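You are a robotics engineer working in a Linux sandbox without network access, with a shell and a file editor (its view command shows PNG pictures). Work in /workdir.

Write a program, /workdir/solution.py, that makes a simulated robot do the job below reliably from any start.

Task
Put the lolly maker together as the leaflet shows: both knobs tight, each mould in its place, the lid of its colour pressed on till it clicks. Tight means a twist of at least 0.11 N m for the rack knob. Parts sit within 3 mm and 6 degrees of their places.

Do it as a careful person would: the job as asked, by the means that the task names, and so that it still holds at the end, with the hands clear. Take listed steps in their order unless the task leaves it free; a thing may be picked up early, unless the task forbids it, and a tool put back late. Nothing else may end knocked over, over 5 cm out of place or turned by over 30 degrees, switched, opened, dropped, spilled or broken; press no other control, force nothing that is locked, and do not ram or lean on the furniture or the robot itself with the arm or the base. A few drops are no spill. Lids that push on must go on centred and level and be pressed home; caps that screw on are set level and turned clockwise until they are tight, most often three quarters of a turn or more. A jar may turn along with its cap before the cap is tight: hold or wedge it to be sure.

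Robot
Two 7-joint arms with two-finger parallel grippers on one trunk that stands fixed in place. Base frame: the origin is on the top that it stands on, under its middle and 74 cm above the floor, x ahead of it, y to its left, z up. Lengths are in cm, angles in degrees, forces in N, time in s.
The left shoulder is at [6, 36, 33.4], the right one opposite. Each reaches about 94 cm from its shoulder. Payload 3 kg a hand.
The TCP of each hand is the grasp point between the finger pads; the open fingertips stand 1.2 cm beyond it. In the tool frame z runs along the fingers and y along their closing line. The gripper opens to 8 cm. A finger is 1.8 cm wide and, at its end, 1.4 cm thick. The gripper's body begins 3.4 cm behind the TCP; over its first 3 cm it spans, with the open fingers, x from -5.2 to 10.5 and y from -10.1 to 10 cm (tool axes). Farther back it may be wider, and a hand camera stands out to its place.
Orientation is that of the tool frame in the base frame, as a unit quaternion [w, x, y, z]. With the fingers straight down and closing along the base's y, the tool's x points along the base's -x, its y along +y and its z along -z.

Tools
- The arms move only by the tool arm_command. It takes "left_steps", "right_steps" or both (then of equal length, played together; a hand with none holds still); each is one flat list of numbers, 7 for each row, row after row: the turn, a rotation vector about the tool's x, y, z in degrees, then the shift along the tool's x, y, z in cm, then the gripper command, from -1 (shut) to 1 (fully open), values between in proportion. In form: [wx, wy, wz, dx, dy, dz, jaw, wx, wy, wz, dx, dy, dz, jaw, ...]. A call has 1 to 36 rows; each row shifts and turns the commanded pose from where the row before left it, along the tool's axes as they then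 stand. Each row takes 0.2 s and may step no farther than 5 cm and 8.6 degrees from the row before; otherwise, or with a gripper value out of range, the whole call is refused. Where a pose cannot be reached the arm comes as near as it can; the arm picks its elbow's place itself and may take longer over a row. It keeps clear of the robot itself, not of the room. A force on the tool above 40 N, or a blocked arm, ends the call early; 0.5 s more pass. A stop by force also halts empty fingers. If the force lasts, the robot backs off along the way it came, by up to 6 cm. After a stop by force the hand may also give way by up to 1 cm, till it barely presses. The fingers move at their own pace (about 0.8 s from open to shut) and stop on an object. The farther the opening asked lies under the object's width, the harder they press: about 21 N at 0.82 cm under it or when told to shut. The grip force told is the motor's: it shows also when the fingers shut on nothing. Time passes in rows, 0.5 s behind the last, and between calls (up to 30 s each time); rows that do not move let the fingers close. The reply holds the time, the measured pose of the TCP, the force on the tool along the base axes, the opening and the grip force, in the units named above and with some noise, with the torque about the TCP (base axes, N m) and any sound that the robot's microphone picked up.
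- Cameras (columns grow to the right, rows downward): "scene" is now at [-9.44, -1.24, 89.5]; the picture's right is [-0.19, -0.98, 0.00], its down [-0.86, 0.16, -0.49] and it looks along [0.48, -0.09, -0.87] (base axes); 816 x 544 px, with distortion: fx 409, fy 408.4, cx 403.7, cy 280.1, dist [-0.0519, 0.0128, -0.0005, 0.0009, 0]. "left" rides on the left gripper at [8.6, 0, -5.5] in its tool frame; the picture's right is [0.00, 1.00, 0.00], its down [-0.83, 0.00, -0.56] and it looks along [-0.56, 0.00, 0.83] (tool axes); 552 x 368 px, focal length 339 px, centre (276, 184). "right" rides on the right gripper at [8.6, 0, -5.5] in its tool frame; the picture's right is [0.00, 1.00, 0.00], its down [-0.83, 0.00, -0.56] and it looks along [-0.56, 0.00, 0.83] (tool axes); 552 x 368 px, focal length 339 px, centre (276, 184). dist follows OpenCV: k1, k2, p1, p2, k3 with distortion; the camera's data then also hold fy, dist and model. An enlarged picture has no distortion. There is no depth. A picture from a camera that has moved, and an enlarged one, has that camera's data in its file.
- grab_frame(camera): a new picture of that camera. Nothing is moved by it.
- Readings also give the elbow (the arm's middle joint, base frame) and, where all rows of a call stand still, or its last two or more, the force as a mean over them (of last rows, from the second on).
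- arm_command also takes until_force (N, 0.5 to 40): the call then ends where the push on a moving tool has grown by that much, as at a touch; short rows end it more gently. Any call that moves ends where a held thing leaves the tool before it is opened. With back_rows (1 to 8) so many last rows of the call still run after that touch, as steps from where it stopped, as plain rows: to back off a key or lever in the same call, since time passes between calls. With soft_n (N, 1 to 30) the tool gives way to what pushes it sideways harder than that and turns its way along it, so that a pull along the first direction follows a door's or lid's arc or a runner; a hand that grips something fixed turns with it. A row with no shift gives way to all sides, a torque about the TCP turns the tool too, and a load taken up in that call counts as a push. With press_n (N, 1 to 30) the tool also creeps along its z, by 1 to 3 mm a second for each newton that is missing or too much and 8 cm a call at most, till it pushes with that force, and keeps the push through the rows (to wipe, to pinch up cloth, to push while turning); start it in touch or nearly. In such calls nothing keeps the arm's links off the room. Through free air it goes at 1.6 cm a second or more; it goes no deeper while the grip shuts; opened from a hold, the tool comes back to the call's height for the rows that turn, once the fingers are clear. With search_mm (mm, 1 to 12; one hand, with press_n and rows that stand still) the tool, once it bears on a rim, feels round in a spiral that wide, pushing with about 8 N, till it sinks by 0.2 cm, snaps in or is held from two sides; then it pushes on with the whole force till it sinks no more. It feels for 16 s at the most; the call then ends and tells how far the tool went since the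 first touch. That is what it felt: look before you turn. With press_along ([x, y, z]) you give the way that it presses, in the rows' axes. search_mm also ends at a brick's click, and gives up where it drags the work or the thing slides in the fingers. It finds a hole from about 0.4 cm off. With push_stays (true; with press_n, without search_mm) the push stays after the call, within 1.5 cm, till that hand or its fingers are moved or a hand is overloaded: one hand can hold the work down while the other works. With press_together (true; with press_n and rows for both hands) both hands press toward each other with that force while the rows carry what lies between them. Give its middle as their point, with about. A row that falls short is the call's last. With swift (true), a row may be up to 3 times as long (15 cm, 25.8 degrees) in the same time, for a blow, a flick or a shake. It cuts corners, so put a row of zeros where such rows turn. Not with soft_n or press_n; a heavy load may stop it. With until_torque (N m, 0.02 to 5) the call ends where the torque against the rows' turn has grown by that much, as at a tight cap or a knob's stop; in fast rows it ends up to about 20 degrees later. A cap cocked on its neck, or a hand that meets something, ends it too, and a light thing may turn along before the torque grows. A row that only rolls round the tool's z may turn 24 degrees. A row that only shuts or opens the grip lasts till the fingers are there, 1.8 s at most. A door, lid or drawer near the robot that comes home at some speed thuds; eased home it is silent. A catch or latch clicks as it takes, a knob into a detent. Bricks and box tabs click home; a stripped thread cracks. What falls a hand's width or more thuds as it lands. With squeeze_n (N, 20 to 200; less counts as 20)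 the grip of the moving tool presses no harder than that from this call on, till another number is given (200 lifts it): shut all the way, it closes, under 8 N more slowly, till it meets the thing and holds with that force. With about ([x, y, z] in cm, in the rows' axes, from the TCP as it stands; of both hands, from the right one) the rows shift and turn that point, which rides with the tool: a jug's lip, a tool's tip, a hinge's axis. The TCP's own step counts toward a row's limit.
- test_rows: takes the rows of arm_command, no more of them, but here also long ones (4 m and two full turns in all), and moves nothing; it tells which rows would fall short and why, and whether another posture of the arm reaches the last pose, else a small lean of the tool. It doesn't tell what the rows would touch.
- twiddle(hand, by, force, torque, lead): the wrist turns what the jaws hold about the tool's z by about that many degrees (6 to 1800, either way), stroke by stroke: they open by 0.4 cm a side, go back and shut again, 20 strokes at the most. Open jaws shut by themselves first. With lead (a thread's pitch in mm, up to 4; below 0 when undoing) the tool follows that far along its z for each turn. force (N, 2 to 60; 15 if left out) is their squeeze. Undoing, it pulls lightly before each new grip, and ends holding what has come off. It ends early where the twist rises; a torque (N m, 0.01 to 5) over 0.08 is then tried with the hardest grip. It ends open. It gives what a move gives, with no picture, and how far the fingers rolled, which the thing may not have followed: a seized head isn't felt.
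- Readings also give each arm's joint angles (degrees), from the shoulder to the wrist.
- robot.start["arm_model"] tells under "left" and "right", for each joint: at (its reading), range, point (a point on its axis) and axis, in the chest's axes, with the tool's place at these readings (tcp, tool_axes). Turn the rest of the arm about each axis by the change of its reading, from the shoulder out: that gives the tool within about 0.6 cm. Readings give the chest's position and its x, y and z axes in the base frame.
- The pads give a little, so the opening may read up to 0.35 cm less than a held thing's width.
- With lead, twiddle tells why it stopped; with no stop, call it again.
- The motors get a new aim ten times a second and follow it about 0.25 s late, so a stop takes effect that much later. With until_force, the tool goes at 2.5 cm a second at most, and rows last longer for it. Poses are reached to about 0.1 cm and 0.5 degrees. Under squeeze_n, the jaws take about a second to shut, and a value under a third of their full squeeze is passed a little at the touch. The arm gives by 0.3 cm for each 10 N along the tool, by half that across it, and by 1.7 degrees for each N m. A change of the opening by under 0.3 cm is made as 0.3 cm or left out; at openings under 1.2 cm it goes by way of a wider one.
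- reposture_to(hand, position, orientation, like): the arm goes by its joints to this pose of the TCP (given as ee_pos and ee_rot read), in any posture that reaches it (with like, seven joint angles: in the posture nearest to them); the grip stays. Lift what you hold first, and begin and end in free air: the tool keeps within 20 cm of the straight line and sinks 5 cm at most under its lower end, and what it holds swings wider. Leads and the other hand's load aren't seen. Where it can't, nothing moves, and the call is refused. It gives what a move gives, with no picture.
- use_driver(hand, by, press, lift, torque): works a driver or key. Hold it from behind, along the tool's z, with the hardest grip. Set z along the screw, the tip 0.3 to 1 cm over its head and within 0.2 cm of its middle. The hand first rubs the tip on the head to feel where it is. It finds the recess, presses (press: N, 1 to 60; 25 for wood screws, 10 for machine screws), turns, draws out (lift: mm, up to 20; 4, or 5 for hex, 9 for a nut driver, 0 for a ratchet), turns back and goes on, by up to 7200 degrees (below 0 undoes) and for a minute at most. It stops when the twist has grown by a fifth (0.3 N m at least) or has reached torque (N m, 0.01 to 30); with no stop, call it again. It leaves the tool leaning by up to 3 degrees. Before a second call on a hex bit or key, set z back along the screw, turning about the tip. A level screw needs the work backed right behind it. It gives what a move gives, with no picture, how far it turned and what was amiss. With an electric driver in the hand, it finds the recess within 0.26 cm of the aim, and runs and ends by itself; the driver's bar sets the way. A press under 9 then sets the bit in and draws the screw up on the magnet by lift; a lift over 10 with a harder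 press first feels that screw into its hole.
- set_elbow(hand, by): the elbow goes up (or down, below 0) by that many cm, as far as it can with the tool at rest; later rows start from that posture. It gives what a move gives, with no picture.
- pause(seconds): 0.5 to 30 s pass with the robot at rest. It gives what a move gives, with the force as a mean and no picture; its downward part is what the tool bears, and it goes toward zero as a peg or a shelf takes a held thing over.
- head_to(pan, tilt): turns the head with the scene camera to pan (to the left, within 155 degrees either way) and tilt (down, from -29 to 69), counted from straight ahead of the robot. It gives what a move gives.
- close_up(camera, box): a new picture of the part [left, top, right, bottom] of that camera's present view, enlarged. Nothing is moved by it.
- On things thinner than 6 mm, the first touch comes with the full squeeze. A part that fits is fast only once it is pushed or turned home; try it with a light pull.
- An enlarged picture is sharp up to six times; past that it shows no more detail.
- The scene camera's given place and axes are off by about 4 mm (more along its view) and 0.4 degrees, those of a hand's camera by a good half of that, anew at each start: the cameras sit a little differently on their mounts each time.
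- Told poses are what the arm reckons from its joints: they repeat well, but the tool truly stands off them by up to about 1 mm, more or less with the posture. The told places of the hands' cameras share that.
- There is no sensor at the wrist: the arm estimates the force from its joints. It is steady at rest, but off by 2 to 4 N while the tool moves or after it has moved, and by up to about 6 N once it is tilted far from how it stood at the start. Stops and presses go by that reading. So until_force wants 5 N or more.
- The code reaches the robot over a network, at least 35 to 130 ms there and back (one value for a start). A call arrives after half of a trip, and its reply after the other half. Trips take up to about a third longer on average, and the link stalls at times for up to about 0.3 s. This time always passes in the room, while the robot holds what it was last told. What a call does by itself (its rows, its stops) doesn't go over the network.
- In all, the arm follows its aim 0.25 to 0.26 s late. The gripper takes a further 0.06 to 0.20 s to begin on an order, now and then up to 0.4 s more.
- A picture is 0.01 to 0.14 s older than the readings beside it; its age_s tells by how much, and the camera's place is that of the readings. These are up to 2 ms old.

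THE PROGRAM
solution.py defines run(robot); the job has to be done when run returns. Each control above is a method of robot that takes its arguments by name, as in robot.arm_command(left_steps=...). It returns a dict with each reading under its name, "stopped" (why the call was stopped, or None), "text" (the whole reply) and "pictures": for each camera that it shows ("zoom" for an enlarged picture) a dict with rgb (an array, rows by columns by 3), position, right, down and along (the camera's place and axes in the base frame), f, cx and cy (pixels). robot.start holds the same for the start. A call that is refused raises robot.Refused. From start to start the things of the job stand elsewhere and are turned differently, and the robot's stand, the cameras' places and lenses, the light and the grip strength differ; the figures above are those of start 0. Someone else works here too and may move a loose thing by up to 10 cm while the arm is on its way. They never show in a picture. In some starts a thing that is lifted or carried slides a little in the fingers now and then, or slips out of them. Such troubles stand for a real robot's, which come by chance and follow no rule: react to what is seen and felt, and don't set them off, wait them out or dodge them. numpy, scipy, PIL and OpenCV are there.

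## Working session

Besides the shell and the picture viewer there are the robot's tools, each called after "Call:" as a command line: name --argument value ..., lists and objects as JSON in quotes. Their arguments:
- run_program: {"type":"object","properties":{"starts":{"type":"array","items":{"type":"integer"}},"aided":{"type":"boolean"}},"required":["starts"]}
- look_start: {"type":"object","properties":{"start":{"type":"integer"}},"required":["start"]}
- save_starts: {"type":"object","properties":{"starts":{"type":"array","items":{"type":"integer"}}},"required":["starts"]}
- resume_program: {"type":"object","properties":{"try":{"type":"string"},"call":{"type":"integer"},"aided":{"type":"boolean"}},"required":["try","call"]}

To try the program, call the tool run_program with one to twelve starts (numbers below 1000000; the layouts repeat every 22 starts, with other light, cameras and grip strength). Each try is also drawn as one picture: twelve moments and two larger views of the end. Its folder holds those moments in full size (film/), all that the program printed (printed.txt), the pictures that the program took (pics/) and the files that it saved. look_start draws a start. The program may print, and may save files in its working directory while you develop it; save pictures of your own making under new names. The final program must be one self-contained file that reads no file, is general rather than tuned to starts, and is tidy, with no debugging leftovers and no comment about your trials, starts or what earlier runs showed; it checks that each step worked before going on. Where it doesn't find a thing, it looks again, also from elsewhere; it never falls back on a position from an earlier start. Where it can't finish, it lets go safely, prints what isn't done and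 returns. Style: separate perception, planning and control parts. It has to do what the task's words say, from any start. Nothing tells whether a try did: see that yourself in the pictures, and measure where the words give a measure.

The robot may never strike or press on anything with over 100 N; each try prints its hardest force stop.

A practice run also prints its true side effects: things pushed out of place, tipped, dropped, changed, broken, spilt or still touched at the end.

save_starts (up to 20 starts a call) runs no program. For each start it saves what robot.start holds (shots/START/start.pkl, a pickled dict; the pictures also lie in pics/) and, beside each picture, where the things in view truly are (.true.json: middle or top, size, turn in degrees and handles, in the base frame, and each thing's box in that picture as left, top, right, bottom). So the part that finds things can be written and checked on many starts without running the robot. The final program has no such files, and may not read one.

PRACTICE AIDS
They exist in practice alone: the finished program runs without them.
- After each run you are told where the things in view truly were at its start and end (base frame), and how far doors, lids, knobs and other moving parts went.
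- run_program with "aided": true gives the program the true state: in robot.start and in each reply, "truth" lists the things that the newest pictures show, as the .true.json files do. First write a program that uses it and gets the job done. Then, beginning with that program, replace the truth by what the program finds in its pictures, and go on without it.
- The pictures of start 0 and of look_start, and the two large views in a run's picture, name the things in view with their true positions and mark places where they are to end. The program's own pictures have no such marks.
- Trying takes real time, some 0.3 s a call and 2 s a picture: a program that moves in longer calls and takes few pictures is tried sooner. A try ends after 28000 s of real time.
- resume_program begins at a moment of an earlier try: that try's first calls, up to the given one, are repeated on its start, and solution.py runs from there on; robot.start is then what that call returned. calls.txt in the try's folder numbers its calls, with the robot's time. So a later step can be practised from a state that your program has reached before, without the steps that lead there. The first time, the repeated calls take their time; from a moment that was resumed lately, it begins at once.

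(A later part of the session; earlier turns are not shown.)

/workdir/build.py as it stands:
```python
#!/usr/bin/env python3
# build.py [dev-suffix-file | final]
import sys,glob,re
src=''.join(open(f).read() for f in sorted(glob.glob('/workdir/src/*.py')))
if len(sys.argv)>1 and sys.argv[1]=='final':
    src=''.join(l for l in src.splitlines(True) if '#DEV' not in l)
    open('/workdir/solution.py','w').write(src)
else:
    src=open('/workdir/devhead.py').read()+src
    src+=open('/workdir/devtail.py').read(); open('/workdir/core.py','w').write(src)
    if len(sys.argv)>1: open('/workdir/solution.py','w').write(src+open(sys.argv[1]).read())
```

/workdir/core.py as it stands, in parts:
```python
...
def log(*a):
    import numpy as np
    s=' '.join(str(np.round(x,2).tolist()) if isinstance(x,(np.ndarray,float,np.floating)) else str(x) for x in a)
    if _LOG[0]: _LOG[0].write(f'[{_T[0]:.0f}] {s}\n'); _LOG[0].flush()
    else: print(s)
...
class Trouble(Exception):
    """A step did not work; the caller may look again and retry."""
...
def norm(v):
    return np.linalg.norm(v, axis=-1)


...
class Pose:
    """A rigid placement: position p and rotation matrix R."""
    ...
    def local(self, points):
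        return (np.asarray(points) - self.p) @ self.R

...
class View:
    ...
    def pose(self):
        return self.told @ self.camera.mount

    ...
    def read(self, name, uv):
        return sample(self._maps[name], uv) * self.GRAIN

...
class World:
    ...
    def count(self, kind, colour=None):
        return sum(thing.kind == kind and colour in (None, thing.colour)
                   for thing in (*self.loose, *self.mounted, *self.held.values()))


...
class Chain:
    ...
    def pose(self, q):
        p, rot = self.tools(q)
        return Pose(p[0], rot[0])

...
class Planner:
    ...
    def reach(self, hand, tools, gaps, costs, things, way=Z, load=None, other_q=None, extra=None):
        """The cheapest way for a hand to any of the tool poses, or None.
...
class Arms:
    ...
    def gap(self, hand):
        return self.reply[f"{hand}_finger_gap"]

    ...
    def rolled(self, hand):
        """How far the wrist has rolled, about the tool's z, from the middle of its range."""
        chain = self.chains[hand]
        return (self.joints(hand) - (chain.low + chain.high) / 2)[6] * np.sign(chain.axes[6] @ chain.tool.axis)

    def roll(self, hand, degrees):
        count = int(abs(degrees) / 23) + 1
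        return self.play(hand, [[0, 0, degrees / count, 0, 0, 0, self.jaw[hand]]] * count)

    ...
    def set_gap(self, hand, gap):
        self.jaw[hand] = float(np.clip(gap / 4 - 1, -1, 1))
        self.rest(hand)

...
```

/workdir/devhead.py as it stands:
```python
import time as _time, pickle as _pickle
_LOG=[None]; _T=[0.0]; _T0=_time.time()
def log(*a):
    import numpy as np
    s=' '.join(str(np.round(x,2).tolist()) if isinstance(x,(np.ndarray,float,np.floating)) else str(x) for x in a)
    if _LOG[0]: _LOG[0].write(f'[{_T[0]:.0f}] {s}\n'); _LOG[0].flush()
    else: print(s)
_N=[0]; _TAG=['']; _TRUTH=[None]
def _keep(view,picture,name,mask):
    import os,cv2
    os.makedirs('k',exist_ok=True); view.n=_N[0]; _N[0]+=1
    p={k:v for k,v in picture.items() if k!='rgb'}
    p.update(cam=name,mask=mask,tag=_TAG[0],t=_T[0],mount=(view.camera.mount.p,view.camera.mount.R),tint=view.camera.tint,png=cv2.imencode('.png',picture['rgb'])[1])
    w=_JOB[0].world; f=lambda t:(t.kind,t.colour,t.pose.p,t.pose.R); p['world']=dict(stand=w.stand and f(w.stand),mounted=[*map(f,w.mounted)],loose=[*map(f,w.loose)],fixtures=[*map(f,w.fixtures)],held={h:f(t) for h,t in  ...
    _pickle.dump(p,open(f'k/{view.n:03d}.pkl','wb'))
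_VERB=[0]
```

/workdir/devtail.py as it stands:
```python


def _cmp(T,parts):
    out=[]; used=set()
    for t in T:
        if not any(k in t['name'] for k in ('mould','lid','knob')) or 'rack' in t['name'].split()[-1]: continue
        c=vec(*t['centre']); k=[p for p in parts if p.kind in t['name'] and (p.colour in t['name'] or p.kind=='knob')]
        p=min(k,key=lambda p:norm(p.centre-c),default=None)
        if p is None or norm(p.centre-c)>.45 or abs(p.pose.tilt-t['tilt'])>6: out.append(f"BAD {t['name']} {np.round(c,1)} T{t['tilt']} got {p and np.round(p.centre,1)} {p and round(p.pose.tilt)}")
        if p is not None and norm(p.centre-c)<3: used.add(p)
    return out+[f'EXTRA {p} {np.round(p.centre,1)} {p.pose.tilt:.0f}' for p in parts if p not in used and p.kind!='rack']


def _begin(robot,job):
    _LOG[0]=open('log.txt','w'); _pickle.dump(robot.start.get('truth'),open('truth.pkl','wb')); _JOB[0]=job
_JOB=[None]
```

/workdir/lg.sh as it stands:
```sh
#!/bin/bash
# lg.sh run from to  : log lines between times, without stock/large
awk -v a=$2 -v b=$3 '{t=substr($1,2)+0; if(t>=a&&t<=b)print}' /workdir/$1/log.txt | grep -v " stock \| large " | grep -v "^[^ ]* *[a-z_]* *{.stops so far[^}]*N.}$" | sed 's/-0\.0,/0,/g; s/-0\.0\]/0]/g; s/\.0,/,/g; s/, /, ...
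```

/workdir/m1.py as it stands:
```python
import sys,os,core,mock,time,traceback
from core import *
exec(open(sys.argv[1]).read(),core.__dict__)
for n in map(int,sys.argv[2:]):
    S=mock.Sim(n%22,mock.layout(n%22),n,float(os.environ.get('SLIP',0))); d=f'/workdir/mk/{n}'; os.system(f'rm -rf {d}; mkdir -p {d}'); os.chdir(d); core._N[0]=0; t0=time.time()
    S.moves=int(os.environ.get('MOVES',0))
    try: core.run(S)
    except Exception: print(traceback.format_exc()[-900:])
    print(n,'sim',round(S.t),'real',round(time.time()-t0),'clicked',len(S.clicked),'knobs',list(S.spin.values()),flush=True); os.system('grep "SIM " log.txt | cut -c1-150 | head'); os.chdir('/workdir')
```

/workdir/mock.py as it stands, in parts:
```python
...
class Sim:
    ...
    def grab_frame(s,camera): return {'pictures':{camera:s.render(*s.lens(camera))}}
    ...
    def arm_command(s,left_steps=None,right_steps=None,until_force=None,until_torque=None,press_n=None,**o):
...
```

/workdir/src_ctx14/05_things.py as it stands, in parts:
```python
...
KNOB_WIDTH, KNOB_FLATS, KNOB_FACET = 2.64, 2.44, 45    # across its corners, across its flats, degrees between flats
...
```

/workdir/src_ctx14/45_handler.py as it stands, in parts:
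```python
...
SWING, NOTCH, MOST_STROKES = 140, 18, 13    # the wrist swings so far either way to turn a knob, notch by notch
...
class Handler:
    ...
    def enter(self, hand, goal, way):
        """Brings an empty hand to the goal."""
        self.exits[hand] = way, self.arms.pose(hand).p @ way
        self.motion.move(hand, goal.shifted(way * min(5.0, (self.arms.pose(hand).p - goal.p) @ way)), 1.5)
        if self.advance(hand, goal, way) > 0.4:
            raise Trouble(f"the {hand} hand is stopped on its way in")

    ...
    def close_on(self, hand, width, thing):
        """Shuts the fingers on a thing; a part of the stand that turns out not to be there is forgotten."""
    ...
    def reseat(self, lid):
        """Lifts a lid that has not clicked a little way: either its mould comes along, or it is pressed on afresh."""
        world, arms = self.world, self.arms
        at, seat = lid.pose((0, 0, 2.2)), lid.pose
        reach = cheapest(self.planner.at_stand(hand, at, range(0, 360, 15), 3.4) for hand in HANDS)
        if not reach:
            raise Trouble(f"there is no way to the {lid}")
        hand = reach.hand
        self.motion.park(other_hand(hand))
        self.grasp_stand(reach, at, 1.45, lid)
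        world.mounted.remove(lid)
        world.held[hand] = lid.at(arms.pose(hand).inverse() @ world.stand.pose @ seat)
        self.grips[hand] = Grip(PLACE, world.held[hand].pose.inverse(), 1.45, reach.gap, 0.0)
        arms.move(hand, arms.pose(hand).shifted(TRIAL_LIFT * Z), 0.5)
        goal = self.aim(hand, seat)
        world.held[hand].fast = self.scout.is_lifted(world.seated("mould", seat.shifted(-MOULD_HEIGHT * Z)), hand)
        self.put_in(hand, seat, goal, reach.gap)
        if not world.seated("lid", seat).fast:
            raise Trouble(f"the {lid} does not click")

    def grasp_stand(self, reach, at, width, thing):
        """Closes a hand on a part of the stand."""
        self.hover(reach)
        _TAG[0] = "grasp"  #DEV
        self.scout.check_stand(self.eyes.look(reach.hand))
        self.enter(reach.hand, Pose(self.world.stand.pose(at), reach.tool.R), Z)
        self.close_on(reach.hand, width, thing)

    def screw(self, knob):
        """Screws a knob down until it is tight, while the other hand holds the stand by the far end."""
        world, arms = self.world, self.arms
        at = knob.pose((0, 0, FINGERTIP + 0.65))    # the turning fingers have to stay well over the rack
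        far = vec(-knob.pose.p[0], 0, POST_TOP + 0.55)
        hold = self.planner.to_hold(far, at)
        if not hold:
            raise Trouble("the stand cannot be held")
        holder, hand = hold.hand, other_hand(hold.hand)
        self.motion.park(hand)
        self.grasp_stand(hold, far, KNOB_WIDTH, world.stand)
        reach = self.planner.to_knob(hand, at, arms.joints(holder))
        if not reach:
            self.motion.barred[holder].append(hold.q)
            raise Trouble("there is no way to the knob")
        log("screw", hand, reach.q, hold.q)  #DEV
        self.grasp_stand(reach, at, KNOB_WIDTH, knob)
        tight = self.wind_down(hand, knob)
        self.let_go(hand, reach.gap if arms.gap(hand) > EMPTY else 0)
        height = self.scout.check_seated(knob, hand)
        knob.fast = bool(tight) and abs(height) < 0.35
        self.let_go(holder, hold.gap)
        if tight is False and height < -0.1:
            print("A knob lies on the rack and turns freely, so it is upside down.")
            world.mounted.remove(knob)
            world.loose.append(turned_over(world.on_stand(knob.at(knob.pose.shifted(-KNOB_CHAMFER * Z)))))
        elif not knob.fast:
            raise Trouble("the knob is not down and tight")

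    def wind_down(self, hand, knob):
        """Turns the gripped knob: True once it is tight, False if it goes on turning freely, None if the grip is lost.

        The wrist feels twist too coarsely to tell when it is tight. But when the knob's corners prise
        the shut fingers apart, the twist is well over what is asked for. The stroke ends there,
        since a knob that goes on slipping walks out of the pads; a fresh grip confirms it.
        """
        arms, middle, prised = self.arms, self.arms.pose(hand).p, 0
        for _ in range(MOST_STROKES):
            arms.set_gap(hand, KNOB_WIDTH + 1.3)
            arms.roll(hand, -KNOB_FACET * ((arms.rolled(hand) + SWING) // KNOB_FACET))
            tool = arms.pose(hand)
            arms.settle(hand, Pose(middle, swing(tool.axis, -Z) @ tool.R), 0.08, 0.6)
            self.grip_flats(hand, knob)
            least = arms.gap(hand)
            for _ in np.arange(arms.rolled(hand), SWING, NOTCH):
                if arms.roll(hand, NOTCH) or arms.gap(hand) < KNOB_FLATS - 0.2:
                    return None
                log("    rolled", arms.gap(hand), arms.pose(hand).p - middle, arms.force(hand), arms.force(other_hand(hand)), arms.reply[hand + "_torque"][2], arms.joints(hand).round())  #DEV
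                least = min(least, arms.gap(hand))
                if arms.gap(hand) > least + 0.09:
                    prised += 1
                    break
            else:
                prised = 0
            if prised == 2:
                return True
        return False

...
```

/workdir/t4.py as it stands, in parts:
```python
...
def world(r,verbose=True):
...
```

Call:
resume_program --try "runs/043_start221" --call 390 --aided true

```text
start 221: the program ran to its end; ended at 464 s after 9 calls; force stops 0; side effects: none; picture: runs/045_start221/film.png
truly, at the start (base frame, cm): lolly stand middle [45.8, 3.1, 3.0], turned 54.0 degrees; mould rack middle [20.9, -16.0, 2.2], turned 46.0 degrees; red lolly mould middle [26.9, -23.4, 4.1], turned 46.0 degrees; yellow lolly mould middle [34.9, -26.2, 4.1], turned -125.0 degrees; green lolly mould middle [32.5, -37.0, 3.3], turned 146.0 degrees; green lolly mould middle [60.1, 0.1, 3.3], turned -100.0 degrees; red lolly mould middle [52.3, -17.4, 3.3], turned 140.0 degrees; yellow lolly mould middle [45.3, -20.7, 3.3], turned 8.0 degrees; rack knob middle [54.0, 29.0, 0.8], turned 47.0 degrees; rack knob middle [77.3, 10.6, 1.6], turned 119.0 degrees; red lolly lid middle [71.4, 22.6, 5.5], turned 45.0 degrees; yellow lolly lid middle [62.3, 34.6, 2.2], turned -39.0 degrees; green lolly lid middle [71.4, 33.2, 5.5], turned 45.0 degrees; green lolly lid middle [82.0, 39.4, 2.3], turned 51.0 degrees; red lolly lid middle [66.1, 27.9, 5.5], turned 45.0 degrees; yellow lolly lid middle [76.7, 27.9, 5.5], turned 45.0 degrees
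truly, at the end (base frame, cm): lolly stand middle [46.7, 5.1, 3.0], turned 53.0 degrees; mould rack middle [46.7, 5.1, 4.4], turned 53.0 degrees; red lolly mould middle [26.9, -23.4, 4.1], turned 46.0 degrees; yellow lolly mould middle [34.9, -26.2, 4.1], turned -125.0 degrees; green lolly mould middle [32.5, -37.0, 3.3], turned 146.0 degrees; green lolly mould middle [60.1, 0.1, 3.3], turned -100.0 degrees; red lolly mould middle [52.3, -17.4, 3.3], turned 140.0 degrees; yellow lolly mould middle [45.3, -20.7, 3.3], turned 8.0 degrees; rack knob middle [40.2, -3.5, 5.5], turned -115.0 degrees; yellow lolly lid middle [62.3, 34.6, 2.2], turned -39.0 degrees; mould board middle [25.6, -20.5, 0.9], turned 46.0 degrees; lid board middle [71.4, 22.6, 2.8], turned 45.0 degrees; lolly maker leaflet middle [24.5, 25.8, 13.3], turned 56.0 degrees
{'stopped': None, 't': 459.9, 'left_ee_pos': [52.07, 11.6, 13.69], 'left_ee_rot': [-0.001, 0.89, 0.456, -0.002], 'left_contact_force': [0.1, -0.7, 0.6], 'left_torque': [0.09, 0.11, -0.18], 'left_finger_gap': 4.21, 'left_grip_force': 0.1, 'left_joint angles': [-12.9, 18.2, 39.7, 132.5, -20.1, 35.1, -83.9], 'left_elbow': [22.69, 34.4, 61.39], "left joints allow a turn about the tool's z of": [150.0, -220.0]}
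left [('lolly stand', [46.5, 4.8, 4.8], 53.0, 8), ('mould rack', [46.4, 4.7, 6.2], 53.0, 8)]
zoom [('lolly stand', [46.7, 5.1, 3.5], 53.0, 1), ('mould rack', [46.7, 5.0, 4.9], 53.0, 1)]
right [('lolly stand', [46.7, 5.1, 3.3], 53.0, 1), ('mould rack', [46.7, 5.0, 4.7], 53.0, 1)]
461.2 4.21 [0.2, -0.7, 0.5] [52.07, 11.59, 13.66] None
zoom [('lolly stand', [46.7, 5.1, 3.0], 53.0, 0), ('mould rack', [46.7, 5.1, 4.4], 53.0, 0)]
462.4 4.21 [0.1, -0.6, 0.5] [52.07, 11.59, 13.67] None
zoom [('lolly stand', [46.7, 5.1, 3.0], 53.0, 0), ('mould rack', [46.7, 5.1, 4.4], 53.0, 0)]
463.5 4.21 [0.0, -0.6, 0.6] [52.07, 11.59, 13.67] None
zoom [('lolly stand', [46.7, 5.1, 3.0], 53.0, 0), ('mould rack', [46.7, 5.1, 4.4], 53.0, 0)]
```

```bash
cd /workdir; cat > d13.py <<'E'

def run(robot):
    s=robot.start
    print({k:v for k,v in s.items() if k.startswith('left') or k in('t','stopped','heard')})
    def truth(r,tag):
        T=r.get('truth') or []
        T=T.get('things',[]) if isinstance(T,dict) else T
        print(tag,[(t['centre'],t['yaw'],t['tilt']) for t in T if t['name'] in('lolly stand','mould rack')])
    truth(robot.grab_frame(camera='left'),'left')
    for k in range(8):
        r=robot.arm_command(left_steps=[0,0,0,0,0,-0.5,0.05]*2); print(r['t'],r['left_finger_gap'],r['left_grip_force'],r['left_contact_force'],r['left_ee_pos'],r.get('heard'))
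        truth(robot.grab_frame(camera='left'),'  ')
E
./build.py d13.py
```

```text
(no output)
```

Call:
resume_program --try "runs/043_start221" --call 389 --aided true

```text
start 221: the program ran to its end; ended at 466 s after 17 calls; force stops 0; side effects: lolly rack is still touched; picture: runs/046_start221/film.png
truly, at the start (base frame, cm): lolly stand middle [45.8, 3.1, 3.0], turned 54.0 degrees; mould rack middle [20.9, -16.0, 2.2], turned 46.0 degrees; red lolly mould middle [26.9, -23.4, 4.1], turned 46.0 degrees; yellow lolly mould middle [34.9, -26.2, 4.1], turned -125.0 degrees; green lolly mould middle [32.5, -37.0, 3.3], turned 146.0 degrees; green lolly mould middle [60.1, 0.1, 3.3], turned -100.0 degrees; red lolly mould middle [52.3, -17.4, 3.3], turned 140.0 degrees; yellow lolly mould middle [45.3, -20.7, 3.3], turned 8.0 degrees; rack knob middle [54.0, 29.0, 0.8], turned 47.0 degrees; rack knob middle [77.3, 10.6, 1.6], turned 119.0 degrees; red lolly lid middle [71.4, 22.6, 5.5], turned 45.0 degrees; yellow lolly lid middle [62.3, 34.6, 2.2], turned -39.0 degrees; green lolly lid middle [71.4, 33.2, 5.5], turned 45.0 degrees; green lolly lid middle [82.0, 39.4, 2.3], turned 51.0 degrees; red lolly lid middle [66.1, 27.9, 5.5], turned 45.0 degrees; yellow lolly lid middle [76.7, 27.9, 5.5], turned 45.0 degrees
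truly, at the end (base frame, cm): lolly stand middle [45.7, 4.1, 7.8], turned 55.0 degrees; mould rack middle [45.3, 3.6, 9.1], turned 55.0 degrees; red lolly mould middle [26.9, -23.4, 4.1], turned 46.0 degrees; yellow lolly mould middle [34.9, -26.2, 4.1], turned -125.0 degrees; green lolly mould middle [32.5, -37.0, 3.3], turned 146.0 degrees; green lolly mould middle [60.1, 0.1, 3.3], turned -100.0 degrees; red lolly mould middle [52.3, -17.4, 3.3], turned 140.0 degrees; yellow lolly mould middle [45.3, -20.7, 3.3], turned 8.0 degrees; rack knob middle [39.4, -4.8, 5.6], turned -112.0 degrees; yellow lolly lid middle [62.3, 34.6, 2.2], turned -39.0 degrees; mould board middle [25.6, -20.5, 0.9], turned 46.0 degrees; lid board middle [71.4, 22.6, 2.8], turned 45.0 degrees; lolly maker leaflet middle [24.5, 25.8, 13.3], turned 56.0 degrees
{'stopped': None, 't': 457.4, 'left_ee_pos': [52.04, 11.57, 4.53], 'left_ee_rot': [-0.001, 0.891, 0.455, -0.002], 'left_contact_force': [0.7, -0.4, -0.3], 'left_mean force': [0.44, -0.51, -0.49], 'left_torque': [0.09, 0.05, -0.02], 'left_finger_gap': 4.21, 'left_grip_force': 0.1, 'left_joint angles': [-4.2, 31.1, 28.5, 129.9, -33.6, 26.2, -74.4], 'left_elbow': [28.78, 33.7, 56.71], "left joints allow a turn about the tool's z of": [150.0, -150.0]}
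left [([45.3, 3.4, 3.6], 56.0, 3), ([45.3, 3.4, 5.0], 56.0, 3)]
458.4 4.21 0.1 [0.5, -1.0, -0.5] [52.09, 11.5, 5.53] None
   [([45.4, 3.4, 4.1], 56.0, 6), ([45.3, 3.3, 5.5], 56.0, 6)]
459.5 4.21 0.1 [0.1, 0.1, -1.1] [52.04, 11.54, 6.5] None
   [([45.4, 3.5, 4.6], 56.0, 9), ([45.2, 3.3, 6.0], 56.0, 9)]
460.5 4.21 0.1 [0.2, -0.5, -1.2] [52.05, 11.49, 7.48] None
   [([45.4, 3.6, 5.2], 56.0, 11), ([45.3, 3.3, 6.5], 56.0, 11)]
461.5 4.21 0.0 [0.3, 0.3, -1.3] [52.11, 11.59, 8.51] None
   [([45.5, 3.8, 5.7], 56.0, 14), ([45.3, 3.5, 7.1], 56.0, 14)]
462.6 4.21 0.2 [-0.7, -1.0, -1.6] [52.11, 11.55, 9.48] None
   [([45.6, 3.9, 6.3], 56.0, 17), ([45.3, 3.6, 7.6], 56.0, 17)]
463.6 4.21 0.2 [0.8, -2.2, -1.1] [52.04, 11.51, 10.49] None
   [([45.6, 4.0, 6.8], 56.0, 19), ([45.4, 3.6, 8.1], 56.0, 20)]
464.6 4.21 0.1 [1.1, -2.2, -1.5] [52.06, 11.53, 11.47] None
   [([45.6, 4.0, 7.3], 55.0, 22), ([45.3, 3.5, 8.6], 56.0, 22)]
465.7 4.21 0.1 [0.6, -1.8, -1.5] [52.07, 11.51, 12.49] None
   [([45.7, 4.1, 7.8], 55.0, 25), ([45.3, 3.6, 9.1], 55.0, 25)]
```

```bash
cd /workdir; ls runs/046_start221/pics | head -30; python - <<'E'
import cv2,glob,numpy as np
F=sorted(glob.glob('/workdir/runs/046_start221/pics/*left*.png'))
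I=[cv2.imread(f)[120:368,110:442] for f in (F[0],F[2],F[-1])]
cv2.imwrite('/workdir/a.png',cv2.resize(np.hstack(I),None,fx=1.6,fy=1.6,interpolation=cv2.INTER_CUBIC))
E
```

```text
433_left.json
433_left.png
435_left.json
435_left.png
437_left.json
437_left.png
439_left.json
439_left.png
441_left.json
441_left.png
443_left.json
443_left.png
445_left.json
445_left.png
447_left.json
447_left.png
449_left.json
449_left.png
```

View /workdir/a.png

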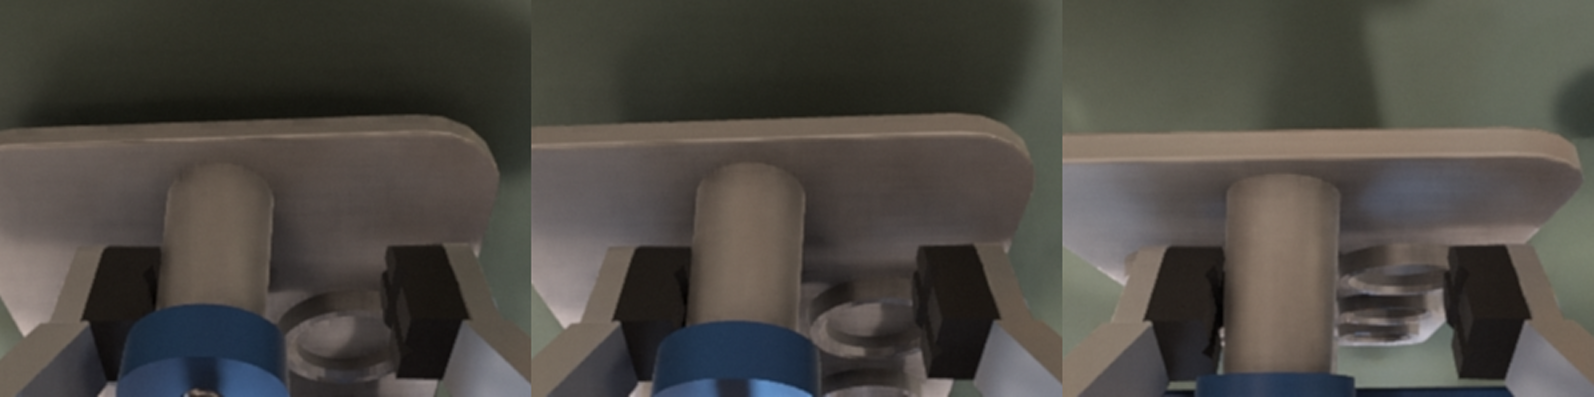

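```bash
cd /workdir; for r in 043_start221 043_start229 040_start203 035_start134 040_start200 042_start234 043_start228 043_start230 043_start233 043_start235 043_start237 042_start220; do echo "$r $(grep -B3 '] screw ' runs/$r/log.txt | grep closed | sed 's/ *closed//; s/for 2.64 force//' | tr '\n' ' ' | cut -c1-150)"; python - $r <<'E'
import re,sys,numpy as np
L=open('runs/'+sys.argv[1]+'/log.txt').read().split('] screw ')
for part in L[1:2]:
    F=[eval(m) for m in re.findall(r'rolled [\d.]+ \[[^\]]*\] \[[^\]]*\] (\[[^\]]*\])',part.split('STEP')[0])]
    F=np.array(F); print('     holder force n',len(F),'spread',np.ptp(F,axis=0).round(1),'first',F[0],'last',F[-1])
E
done
```

```text
043_start221 [276] left gap 2.52  [1.4, -1.3, 1.3] [571] right gap 2.56  [-1.1, 0.5, -0.6] 
     holder force n 125 spread [4.1 2.3 2.1] first [ 1.1 -0.9  1.1] last [ 0.  -0.5  0.8]
043_start229 [298] left gap 2.55  [0.9, -1.3, -0.3] [610] right gap 2.55  [2.3, 0.0, -1.2] 
     holder force n 129 spread [5.2 2.5 5.5] first [ 0.9 -0.5 -1. ] last [ 0.9 -1.6  0.2]
040_start203 [284] left gap 2.56  [0.7, 1.3, 1.4] [565] right gap 2.56  [-1.0, 0.1, -0.7] 
     holder force n 124 spread [3.9 3.5 3.7] first [0.4 0.5 1.5] last [2.4 0.2 1. ]
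035_start134 [339] left gap 2.55  [2.0, -1.6, 0.6] [637] right gap 2.55  [1.6, -0.8, 0.2] 
     holder force n 124 spread [4.3 4.2 3.8] first [ 1.  -0.3  0.9] last [ 4.4  0.  -0.4]
040_start200 [344] left gap 2.54  [-0.1, -1.4, -2.2] [582] left gap 2.54  [-1.3, -0.3, 1.3] [709] right gap 2.54  [2.1, -1.3, 1.2] 
     holder force n 123 spread [3.8 2.5 2.7] first [ 1.9 -1.3 -1. ] last [ 2.4 -1.7 -2.2]
042_start234 [363] left gap 2.54  [3.3, 2.2, 1.3] [609] right gap 2.55  [0.1, 0.4, 0.0] 
     holder force n 125 spread [2.6 4.3 4.7] first [ 2.6 -0.1  1.4] last [1.  1.1 2.8]
043_start228 [313] left gap 2.54  [-0.1, 0.9, -0.5] [584] right gap 2.64  [2.3, 1.8, -0.4] 
     holder force n 124 spread [3.9 1.3 3.8] first [-0.4  0.7 -0.6] last [ 1.6 -0.2  0.1]
043_start230 [324] left gap 2.55  [-0.1, 0.1, 0.4] [586] right gap 2.55  [-1.9, -0.1, 0.2] 
     holder force n 124 spread [3.3 2.  2.9] first [-0.5 -1.3  0.1] last [ 0.4 -1.5  0.7]
043_start233 [283] left gap 2.56  [0.4, 0.2, -0.1] [520] right gap 2.68  [-0.9, -1.2, 3.7] 
     holder force n 124 spread [3.5 4.9 2.7] first [ 1.5  0.2 -0.4] last [ 1.6 -0.2 -0.2]
043_start235 [322] left gap 2.56  [2.4, 0.7, -1.7] [589] right gap 2.56  [-1.3, 1.2, 0.3] 
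     holder force n 124 spread [3.7 3.8 2. ] first [ 0.3  2.2 -1. ] last [ 3.2  1.5 -2. ]
043_start237 [291] left gap 2.55  [0.6, 0.4, -2.4] [529] right gap 2.58  [-0.3, -0.5, 1.2] 
     holder force n 123 spread [2.2 3.8 2.3] first [ 0.8  0.5 -2.7] last [ 1.2 -0.8 -2.3]
042_start220 [300] left gap 2.56  [0.9, 0.0, 1.6] [548] right gap 2.56  [-0.3, 2.5, -0.4] 
     holder force n 124 spread [3.1 3.8 4.5] first [ 1.2 -0.1  0.7] last [ 2.5 -1.1 -0.8]
```

```bash
cd /workdir; grep -n "TROUBLE" runs/040_start200/log.txt | head -2; n=$(grep -n -m1 "TROUBLE" runs/040_start200/log.txt | cut -d: -f1); sed -n $((n-8)),$((n))p runs/040_start200/log.txt | cut -c1-150; awk '$2>520 && $2<530' runs/040_start200/calls.txt | tr '\n' ';'; echo; grep -l "passed its limit" runs/03[5-9]*/log.txt runs/04*/log.txt; t=$(grep -m1 "missed the knob" runs/043_start235/log.txt | sed 's/\[\([0-9]*\)\].*/\1/');  ./lg.sh runs/043_start235 $((t-25)) $((t+30)) 130 | grep "pick\|closed\|TROUBLE\|confirm"; t=$(grep -m1 "not click" runs/043_start235/log.txt | sed 's/\[\([0-9]*\)\].*/\1/');  ./lg.sh runs/043_start235 $((t-60)) $((t+70)) 130 | grep -v "stand \|advance"
```

```text
222:[529] TROUBLE the right hand has missed the knob 
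[515]     rolled 2.44 [0.0, -0.04, 0.02] [-0.5, -0.3, 0.8] [-0.8, 0.0, -2.8] -0.06 [-9.0, 28.0, 50.0, 142.0, -50.0, 28.0, -77.0]
[516]     rolled 2.44 [0.01, -0.06, 0.02] [-0.2, -0.3, 2.8] [-0.8, 0.0, -2.6] -0.02 [-6.0, 26.0, 47.0, 142.0, -47.0, 26.0, -61.0]
[517]     rolled 2.44 [0.02, -0.06, 0.01] [-0.1, 0.6, 1.9] [-0.7, -1.3, -2.5] -0.06 [-2.0, 25.0, 44.0, 143.0, -43.0, 25.0, -46.0]
[518]     rolled 2.44 [-0.01, -0.01, 0.01] [0.0, 3.0, 2.5] [0.2, -1.0, -2.2] 0.07 [2.0, 23.0, 40.0, 143.0, -40.0, 23.0, -30.0]
[518]     rolled 2.44 [-0.04, 0.01, -0.01] [-1.3, 0.9, -0.3] [1.7, -2.3, -2.6] 0.22 [5.0, 22.0, 37.0, 144.0, -36.0, 22.0, -15.0]
[519]     rolled 2.44 [-0.07, 0.05, -0.01] [-2.3, 1.6, 1.3] [2.3, -1.5, -2.5] 0.5 [9.0, 21.0, 34.0, 144.0, -33.0, 22.0, 0.0]
[520]     rolled 2.56 [-0.03, 0.04, -0.01] [-1.4, 0.5, 1.0] [2.4, -1.7, -2.2] 0.29 [13.0, 20.0, 31.0, 144.0, -28.0, 21.0, 15.0]
[525]   closed right gap 0.0 for 2.64 force [1.6, 0.1, 0.1]
[529] TROUBLE the right hand has missed the knob 
387 520.2 s arm_command;388 521.2 s arm_command;389 523.5 s arm_command;390 524.8 s arm_command;391 526.2 s arm_command;392 528.7 s arm_command;393 529.9 s arm_command;
runs/040_start214/log.txt
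runs/042_start234/log.txt
[241] pick knob [71.92,15.31,1.55] tilt 0.0 left place 0 2.64 4.84 cost 3.35 [-12.28,44.62,36.36,91.8,-30.97,54.01,-168.63]
[249] confirm knob [71.92,15.31,1.55] shift 0.08 sup 1.0 1.0 share 0.78
[255] closed left gap 0.0 for 2.64 force [2.1,0,0.7]
[260] TROUBLE the left hand has missed the knob 
[270] pick knob [60.02,39.52,0.75] tilt 0.0 left place 0 2.64 4.84 cost 3.36 [-12.7,16.58,8.78,129.16,-4.41,34.53,-22.56]
[278] confirm knob [60.02,39.52,0.75] shift 0.04 sup 1.0 1.0 share 0.82
[284] closed left gap 2.56 for 2.64 force [2.9,2.6,-2.3]
[1179] held [-0.23,0.01,0.19] [0.13,0.41,5.6] sup 0.88 0.5 gap 1.4
[1179] STEP the green lid at the back right
[1179] place left [47.68,14.17,9.74] tilt 0.43 2.85 cost 1.25 [-24.79,-1.22,52.44,141.91,2.13,39.08,-137.32]
[1184] held [-0.37,0.01,0.45] [-0.21,0.62,-4.12] sup 0.99 0.5 gap 1.4
[1189] held [0.15,-0.01,-0.09] [-1.47,-0.35,-91.48] sup 0.59 0.09 gap 1.48
[1197] sunk [0.05,-0.03,0.01] force [2.1,0.6,1.9]
[1199] press 12 [48.15,14.3,10.08] [1.7,1.7,11.1]
[1200] press 20 [48.24,14.21,10.07] [1.5,2.4,17.9]
[1202] press 30 [48.27,14.16,10.02] [1.6,4.5,27.5]
[1206] seated green lid [0.02,-0.04,-0.3] tilt 0.36 sup 0.74 0.44
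[1206] STEP the green lid at the back right
[1214] STOP row 11 (left hand): force 
[1215] closed left gap 1.4 for 1.45 force [2.1,1,0.4]
[1217] held [0.2,0.01,-0.1] [0.14,-0.14,-1.36] sup 0.77 0.18 gap 1.46
[1217] mouth? 38 1.0
[1221] held [0.15,0.01,-0.07] [0.05,-0.75,1.3] sup 0.79 0.1 gap 1.46
[1229] STOP row 12 (left hand): force 
[1229] sunk [0.07,-0.08,0.15] force [3.9,1.4,0.5]
[1231] press 12 [47.31,14.12,9.62] [2.4,2.4,13.7]
[1232] press 20 [47.35,14.13,9.62] [-0.2,2.9,20.1]
[1234] press 30 [47.36,14.09,9.62] [-2.1,4.3,30.7]
[1238] seated green lid [-0.03,0.04,0.09] tilt 0.31 sup 1.0 0.56
[1238] TROUBLE the green lid does not click 
[1249] mounted 12 loose 3
[1249] STEP the green lid at the back right
[1264] closed left gap 1.42 for 1.45 force [2.4,1.4,0.3]
[1266] held [0.15,-0.01,-0.12] [0.07,0.54,3.18] sup 1.0 0.17 gap 1.48
[1266] mouth? 42 1.0
[1269] held [-0.02,-0.01,0.08] [-0.04,-0.15,1.17] sup 1.0 0.12 gap 1.48
[1275] sunk [-0.02,-0.05,0.0] force [1.6,0.6,-0.5]
[1277] {'heard': 'snap'}
[1277] press 12 [47.56,14.05,9.45] [-0.3,0.7,12.0]
[1280] seated green lid [-0.01,-0.01,-0.05] tilt 0.6 sup 1.0 0.63
[1280] STEP the green lid at the front left
[1280] pick green lid [80.05,38.05,2.28] tilt 115.34 left pass -115 0.5 2.9 cost 7.27 [-2.51,43.64,-0.12,82.77,-0.15,53.87,-37.0]
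[1287] confirm green lid [80.05,38.05,2.28] shift 0.05 sup 0.82 1.0 share 0.88
[1287] joint [80.05,38.05,2.29] tilt 115.21 sup 0.82
[1293] closed left gap 0.4 for 0.5 force [2.8,2.5,-1.2]
[1296] held [0,0,0.0] [0,0,0.0] sup 0.0 0.0 gap 0.4
[1296] STEP the green lid at the front left
[1303] held [0,0,0.0] [0,0,0.0] sup 0.0 0.0 gap 0.4
[1303] pass [51.98,7.42,16.15] [-16.9,16.9,44.4,134.9,60.8,28.1,-119.1] [51.95,2.21,17.55] [-28.32,28.54,51.19,131.09,88.48,48.54,
[1308] held [0.3,0.05,-0.2] [-80.93,-3.05,35.06] sup 1.0 0.37 gap 0.4
```

```bash
cd /workdir; cat > d13.py <<'E'

def run(robot):
    def step(tag,rows):
        r=robot.arm_command(left_steps=rows); print(tag,r['t'],r['left_finger_gap'],r['left_contact_force'],r['left_ee_pos'],r.get('heard'),r['stopped'],end=' ')
        T=robot.grab_frame(camera='left').get('truth') or []
        T=T.get('things',[]) if isinstance(T,dict) else T
        print([(t['centre'],t['yaw'],t['tilt']) for t in T if t['name'] in('lolly stand',)])
    step('rest',[0,0,0,0,0,0,0.05])
    for k in range(4): step('dip',[0,0,0,0,0,0.2,0.05]*2)
    step('up',[0,0,0,0,0,-0.4,0.05]*4)
    step('up',[0,0,0,0,0,-0.5,0.05]*4)
E
./build.py d13.py
```

```text
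(no output)
```

Call:
resume_program --try "runs/043_start221" --call 389 --aided true

```text
start 221: the program ran to its end; ended at 465 s after 14 calls; force stops 0; side effects: lolly rack is still touched; picture: runs/047_start221/film.png
truly, at the start (base frame, cm): lolly stand middle [45.8, 3.1, 3.0], turned 54.0 degrees; mould rack middle [20.9, -16.0, 2.2], turned 46.0 degrees; red lolly mould middle [26.9, -23.4, 4.1], turned 46.0 degrees; yellow lolly mould middle [34.9, -26.2, 4.1], turned -125.0 degrees; green lolly mould middle [32.5, -37.0, 3.3], turned 146.0 degrees; green lolly mould middle [60.1, 0.1, 3.3], turned -100.0 degrees; red lolly mould middle [52.3, -17.4, 3.3], turned 140.0 degrees; yellow lolly mould middle [45.3, -20.7, 3.3], turned 8.0 degrees; rack knob middle [54.0, 29.0, 0.8], turned 47.0 degrees; rack knob middle [77.3, 10.6, 1.6], turned 119.0 degrees; red lolly lid middle [71.4, 22.6, 5.5], turned 45.0 degrees; yellow lolly lid middle [62.3, 34.6, 2.2], turned -39.0 degrees; green lolly lid middle [71.4, 33.2, 5.5], turned 45.0 degrees; green lolly lid middle [82.0, 39.4, 2.3], turned 51.0 degrees; red lolly lid middle [66.1, 27.9, 5.5], turned 45.0 degrees; yellow lolly lid middle [76.7, 27.9, 5.5], turned 45.0 degrees
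truly, at the end (base frame, cm): lolly stand middle [45.5, 3.6, 4.6], turned 56.0 degrees; mould rack middle [45.4, 3.5, 6.0], turned 56.0 degrees; red lolly mould middle [26.9, -23.4, 4.1], turned 46.0 degrees; yellow lolly mould middle [34.9, -26.2, 4.1], turned -125.0 degrees; green lolly mould middle [32.5, -37.0, 3.3], turned 146.0 degrees; green lolly mould middle [60.1, 0.1, 3.3], turned -100.0 degrees; yellow lolly mould middle [45.3, -20.7, 3.3], turned 8.0 degrees; rack knob middle [39.3, -5.5, 5.5], turned -112.0 degrees; yellow lolly lid middle [62.3, 34.6, 2.2], turned -39.0 degrees; yellow lolly lid middle [76.7, 27.9, 5.5], turned 45.0 degrees; lid board middle [71.4, 22.6, 2.8], turned 45.0 degrees; mould board middle [25.6, -20.5, 0.9], turned 46.0 degrees; lolly maker leaflet middle [24.5, 25.8, 13.3], turned 56.0 degrees
rest 458.1 4.21 [0.7, -0.2, -0.2] [52.04, 11.57, 4.53] None None [([45.3, 3.4, 3.6], 56.0, 3)]
dip 459.2 4.21 [1.2, -0.9, -0.9] [52.04, 11.52, 4.15] None None [([45.4, 3.5, 3.4], 56.0, 2)]
dip 460.2 4.21 [0.6, -0.1, -0.8] [52.07, 11.56, 3.73] None None [([45.4, 3.5, 3.2], 56.0, 1)]
dip 461.3 4.21 [0.3, -0.5, 0.8] [52.03, 11.53, 3.4] None None [([45.4, 3.5, 3.0], 56.0, 0)]
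dip 462.3 4.25 [-0.9, 0.3, 0.8] [52.06, 11.57, 2.96] None None [([45.4, 3.5, 3.0], 56.0, 0)]
up 463.8 4.21 [1.0, -1.9, -1.2] [52.06, 11.55, 4.49] None None [([45.5, 3.6, 3.6], 56.0, 3)]
up 465.2 4.21 [0.5, -2.2, -1.3] [52.13, 11.53, 6.53] None None [([45.5, 3.6, 4.6], 56.0, 9)]
```

```bash
cd /workdir; python - <<'E'
s=open('d13.py').read()
a=s.index("    step('rest'")
s=s[:a]+"""    step('shut',[0,0,0,0,0,0,-1])
    step('open',[0,0,0,0,0,0,0.05])
    step('up',[0,0,0,0,0,-0.4,0.05]*3)
    step('wide',[0,0,0,0,0,0,0.8])
    step('up',[0,0,0,0,0,-0.5,0.8]*2)
    step('roll',[0,0,20,0,0,0,0.8]*2)
    step('roll',[0,0,-20,0,0,0,0.8]*4)
"""
open('d13.py','w').write(s)
E
./build.py d13.py
```

```text
(no output)
```

Call:
resume_program --try "runs/043_start221" --call 389 --aided true

```text
start 221: the program ran to its end; ended at 466 s after 14 calls; force stops 0; side effects: none; picture: runs/048_start221/film.png
truly, at the start (base frame, cm): lolly stand middle [45.8, 3.1, 3.0], turned 54.0 degrees; mould rack middle [20.9, -16.0, 2.2], turned 46.0 degrees; red lolly mould middle [26.9, -23.4, 4.1], turned 46.0 degrees; yellow lolly mould middle [34.9, -26.2, 4.1], turned -125.0 degrees; green lolly mould middle [32.5, -37.0, 3.3], turned 146.0 degrees; green lolly mould middle [60.1, 0.1, 3.3], turned -100.0 degrees; red lolly mould middle [52.3, -17.4, 3.3], turned 140.0 degrees; yellow lolly mould middle [45.3, -20.7, 3.3], turned 8.0 degrees; rack knob middle [54.0, 29.0, 0.8], turned 47.0 degrees; rack knob middle [77.3, 10.6, 1.6], turned 119.0 degrees; red lolly lid middle [71.4, 22.6, 5.5], turned 45.0 degrees; yellow lolly lid middle [62.3, 34.6, 2.2], turned -39.0 degrees; green lolly lid middle [71.4, 33.2, 5.5], turned 45.0 degrees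; green lolly lid middle [82.0, 39.4, 2.3], turned 51.0 degrees; red lolly lid middle [66.1, 27.9, 5.5], turned 45.0 degrees; yellow lolly lid middle [76.7, 27.9, 5.5], turned 45.0 degrees
truly, at the end (base frame, cm): lolly stand middle [41.7, 6.9, 3.0], turned 33.0 degrees; mould rack middle [41.7, 6.9, 4.4], turned 33.0 degrees; red lolly mould middle [26.9, -23.4, 4.1], turned 46.0 degrees; yellow lolly mould middle [34.9, -26.2, 4.1], turned -125.0 degrees; green lolly mould middle [32.5, -37.0, 3.3], turned 146.0 degrees; green lolly mould middle [60.1, 0.1, 3.3], turned -100.0 degrees; yellow lolly mould middle [45.3, -20.7, 3.3], turned 8.0 degrees; rack knob middle [32.7, 1.0, 5.5], turned -135.0 degrees; rack knob middle [77.3, 10.6, 1.6], turned 119.0 degrees; yellow lolly lid middle [62.3, 34.6, 2.2], turned -39.0 degrees; yellow lolly lid middle [76.7, 27.9, 5.5], turned 45.0 degrees; lid board middle [71.4, 22.6, 2.8], turned 45.0 degrees; mould board middle [25.6, -20.5, 0.9], turned 46.0 degrees; lolly maker leaflet middle [24.5, 25.8, 13.3], turned 56.0 degrees
shut 458.5 1.91 [0.6, -0.8, 1.0] [52.04, 11.58, 4.52] None None [([45.8, 3.1, 3.6], 54.0, 3)]
open 459.8 4.21 [0.3, -0.5, -0.6] [52.05, 11.6, 4.52] None None [([45.3, 3.5, 3.6], 56.0, 3)]
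up 461.0 4.21 [0.7, -0.6, -0.7] [52.08, 11.51, 5.72] None None [([45.3, 3.4, 4.2], 56.0, 6)]
wide 462.7 7.2 [0.7, -0.4, -0.5] [52.08, 11.51, 5.76] None None [([44.7, 4.0, 4.2], 60.0, 6)]
up 463.7 7.2 [1.0, -1.7, -1.0] [52.03, 11.57, 6.69] None None [([44.7, 4.1, 4.7], 60.0, 9)]
roll 464.7 7.24 [0.4, -1.5, -1.3] [52.07, 11.51, 6.68] None None [([42.9, 8.1, 4.7], 34.0, 9)]
roll 466.2 7.2 [0.8, -0.8, 0.7] [52.07, 11.54, 6.73] None None [([41.7, 6.9, 3.0], 33.0, 0)]
```

```bash
cd /workdir; cat ed.py; python - <<'E'
import re
p='src/45_handler.py'; s=open(p).read()
def sub(a,b):
    global s
    assert s.count(a)==1,(a,s.count(a)); s=s.replace(a,b)
sub("""        self.grasp_stand(reach, at, 1.45, lid)
""","""        self.straddle(reach, at)
        self.close_on(hand, 1.45, lid)
""")
sub('''    def grasp_stand(self, reach, at, width, thing):
        """Closes a hand on a part of the stand."""
''','''    def straddle(self, reach, at):
        """Brings a hand's open fingers down on either side of a point of the stand."""
''')
sub("""        self.enter(reach.hand, Pose(self.world.stand.pose(at), reach.tool.R), Z)
        self.close_on(reach.hand, width, thing)
""","""        self.enter(reach.hand, Pose(self.world.stand.pose(at), reach.tool.R), Z)
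""")
sub('''        """Screws a knob down until it is tight, while the other hand holds the stand by the far end."""
''','''        """Screws a knob down until it is tight, while the other hand keeps the stand from turning.

        That hand has the far lug between its fingers but does not squeeze it, for it would creep up out of the pads.
        """
''')
sub("""        self.grasp_stand(hold, far, KNOB_WIDTH, world.stand)
""","""        self.straddle(hold, far)
        arms.set_gap(holder, KNOB_WIDTH + 0.25)
""")
sub("""        self.grasp_stand(reach, at, KNOB_WIDTH, knob)
        tight""","""        self.straddle(reach, at)
        log("  caged", arms.gap(holder), world.stand.pose.local(arms.pose(holder).p) - far)  #DEV
        if norm(world.stand.pose(far) - arms.pose(holder).p) > 0.7:
            raise Trouble(f"the stand's lug is not between the {holder} fingers")
        tight""")
sub("""            arms.roll(hand, -KNOB_FACET * ((arms.rolled(hand) + SWING) // KNOB_FACET))
""","""            arms.roll(hand, -KNOB_FACET * max((arms.rolled(hand) + (0 if prised else SWING)) // KNOB_FACET, 0))
""")
open(p,'w').write(s)
E
grep -n "KNOB_FACET =\|KNOB_FACET," src/05_things.py; sed -n '/def screw/,/def grip_flats/p' src/45_handler.py; grep -n "holder\|held by\|spin" mock.py | head
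```

```text
import glob
def sub(old,new,count=1):
    hits=[(f,open(f).read()) for f in sorted(glob.glob('/workdir/src/*.py'))]; hits=[(f,s) for f,s in hits if old in s]
    n=sum(s.count(old) for f,s in hits); assert n==count or (count==0 and n),(n,old[:80])
    for f,s in hits: open(f,'w').write(s.replace(old,new))
def span(start,end,new):
    hits=[(f,open(f).read()) for f in sorted(glob.glob('/workdir/src/*.py'))]; hits=[(f,s) for f,s in hits if start in s]
    assert len(hits)==1 and hits[0][1].count(start)==1,(len(hits),start); f,s=hits[0]; a=s.index(start); b=s.index(end,a+1) if end else len(s)
    open(f,'w').write(s[:a]+new+s[b:])
15:KNOB_WIDTH, KNOB_FLATS, KNOB_FACET = 2.64, 2.44, 45    # across its corners, across its flats, degrees between flats
    def screw(self, knob):
        """Screws a knob down until it is tight, while the other hand keeps the stand from turning.

        That hand has the far lug between its fingers but does not squeeze it, for it would creep up out of the pads.
        """
        world, arms = self.world, self.arms
        at = knob.pose((0, 0, FINGERTIP + 0.65))    # the turning fingers have to stay well over the rack
        far = vec(-knob.pose.p[0], 0, POST_TOP + 0.55)
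        hold = self.planner.to_hold(far, at)
        if not hold:
            raise Trouble("the stand cannot be held")
        holder, hand = hold.hand, other_hand(hold.hand)
        self.motion.park(hand)
        self.straddle(hold, far)
        arms.set_gap(holder, KNOB_WIDTH + 0.25)
        reach = self.planner.to_knob(hand, at, arms.joints(holder))
        if not reach:
            self.motion.barred[holder].append(hold.q)
            raise Trouble("there is no way to the knob")
        log("screw", hand, reach.q, hold.q)  #DEV
        self.straddle(reach, at)
        log("  caged", arms.gap(holder), world.stand.pose.local(arms.pose(holder).p) - far)  #DEV
        if norm(world.stand.pose(far) - arms.pose(holder).p) > 0.7:
            raise Trouble(f"the stand's lug is not between the {holder} fingers")
        tight = self.wind_down(hand, knob)
        self.let_go(hand, reach.gap if arms.gap(hand) > EMPTY else 0)
        height = self.scout.check_seated(knob, hand)
        knob.fast = bool(tight) and abs(height) < 0.35
        self.let_go(holder, hold.gap)
        if tight is False and height < -0.1:
            print("A knob lies on the rack and turns freely, so it is upside down.")
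            world.mounted.remove(knob)
            world.loose.append(turned_over(world.on_stand(knob.at(knob.pose.shifted(-KNOB_CHAMFER * Z)))))
        elif not knob.fast:
            raise Trouble("the knob is not down and tight")

    def wind_down(self, hand, knob):
        """Turns the gripped knob: True once it is tight, False if it goes on turning freely, None if the grip is lost.

        The wrist feels twist too coarsely to tell when it is tight. But when the knob's corners prise
        the shut fingers apart, the twist is well over what is asked for. The stroke ends there,
        since a knob that goes on slipping walks out of the pads; a fresh grip confirms it.
        """
        arms, middle, prised = self.arms, self.arms.pose(hand).p, 0
        for _ in range(MOST_STROKES):
            arms.set_gap(hand, KNOB_WIDTH + 1.3)
            arms.roll(hand, -KNOB_FACET * max((arms.rolled(hand) + (0 if prised else SWING)) // KNOB_FACET, 0))
            tool = arms.pose(hand)
            arms.settle(hand, Pose(middle, swing(tool.axis, -Z) @ tool.R), 0.08, 0.6)
            self.grip_flats(hand, knob)
            least = arms.gap(hand)
            for _ in np.arange(arms.rolled(hand), SWING, NOTCH):
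                if arms.roll(hand, NOTCH) or arms.gap(hand) < KNOB_FLATS - 0.2:
                    return None
                log("    rolled", arms.gap(hand), arms.pose(hand).p - middle, arms.force(hand), arms.force(other_hand(hand)), arms.reply[hand + "_torque"][2], arms.joints(hand).round())  #DEV
                least = min(least, arms.gap(hand))
                if arms.gap(hand) > least + 0.09:
                    prised += 1
                    break
            else:
                prised = 0
            if prised == 2:
                return True
        return False

    def grip_flats(self, hand, knob):
31:        A=Arms(s); s.ch=A.chains; s.q={h:A.joints(h) for h in HANDS}; s.gap={h:8. for h in HANDS}; s.held={}; s.spin={}; s.warned=set(); s.heard=None; s.clicked=set(); s.calls=0
83:        if t.kind=='holders': d=np.max([d,*(1.75-norm(L[:,:2]-(x,y)) for x in(-7.5,0,7.5) for y in(0,7.5))],0)
102:    def is_fixed(s,t): return t in s.spin or t in s.clicked or (t.kind=='rack' and any(k.kind=='knob' for k in s.spin))
107:            if t in s.spin: s.screw(t,rotvec(before.R.T@s.tool[h].R)[2])
112:        over=s.spin[t]+by-2000; s.spin[t]=min(s.spin[t]+by,2000); t.pose.p[2]=5.35-.55*s.spin[t]/2000
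115:    def octagon(s,h,t): return round(2.64*np.cos(np.radians(22.5-abs((s.tool[h].yaw+s.spin[t]+22.5)%45-22.5))),2)
118:        if t.kind=='knob' and s.stud(t) and L.p[2]<7 and L.tilt<20: s.spin[t]=0; t.pose=s.stand.pose@Pose((*s.stud(t),5.35)); return
149:                    s.gap[h]=s.octagon(h,t) if t in s.spin else 2.44 if t.kind=='knob' else np.ptp(L[:,1]); s.held[h]=(t,tool.inverse()@t.pose); return
168:                    if until_torque and s.spin.get(own,0)>=2000: return s.reply('the twist at the wrist rose to the torque asked for')
193:        if t in s.spin:
```

```bash
cd /workdir; ./build.py d0.py; (OMP_NUM_THREADS=1 timeout 560 python m1.py d0.py 2 > mk2.out 2>&1 &  OMP_NUM_THREADS=1 timeout 560 python m1.py d0.py 16 > mk16.out 2>&1; wait); tail -n 4 mk2.out mk16.out | cut -c1-300; grep -h "caged\|TROUBLE" mk/2/log.txt mk/16/log.txt
```

```text
==> mk2.out <==
The lolly maker is put together.
2 sim 1086 real 166 clicked 6 knobs [2000, 2000]

==> mk16.out <==
The lolly maker is put together.
16 sim 1085 real 165 clicked 6 knobs [2000, 2000]
[936] SIM collision hand other hand -0.16 [53.53, -2.35, 16.55]
[302]   caged 2.89 [-0.0, -0.01, -0.0]
[489]   caged 2.89 [0.01, -0.03, -0.0]
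[303]   caged 2.89 [-0.01, -0.01, -0.0]
[488]   caged 2.89 [-0.0, -0.02, -0.0]
```

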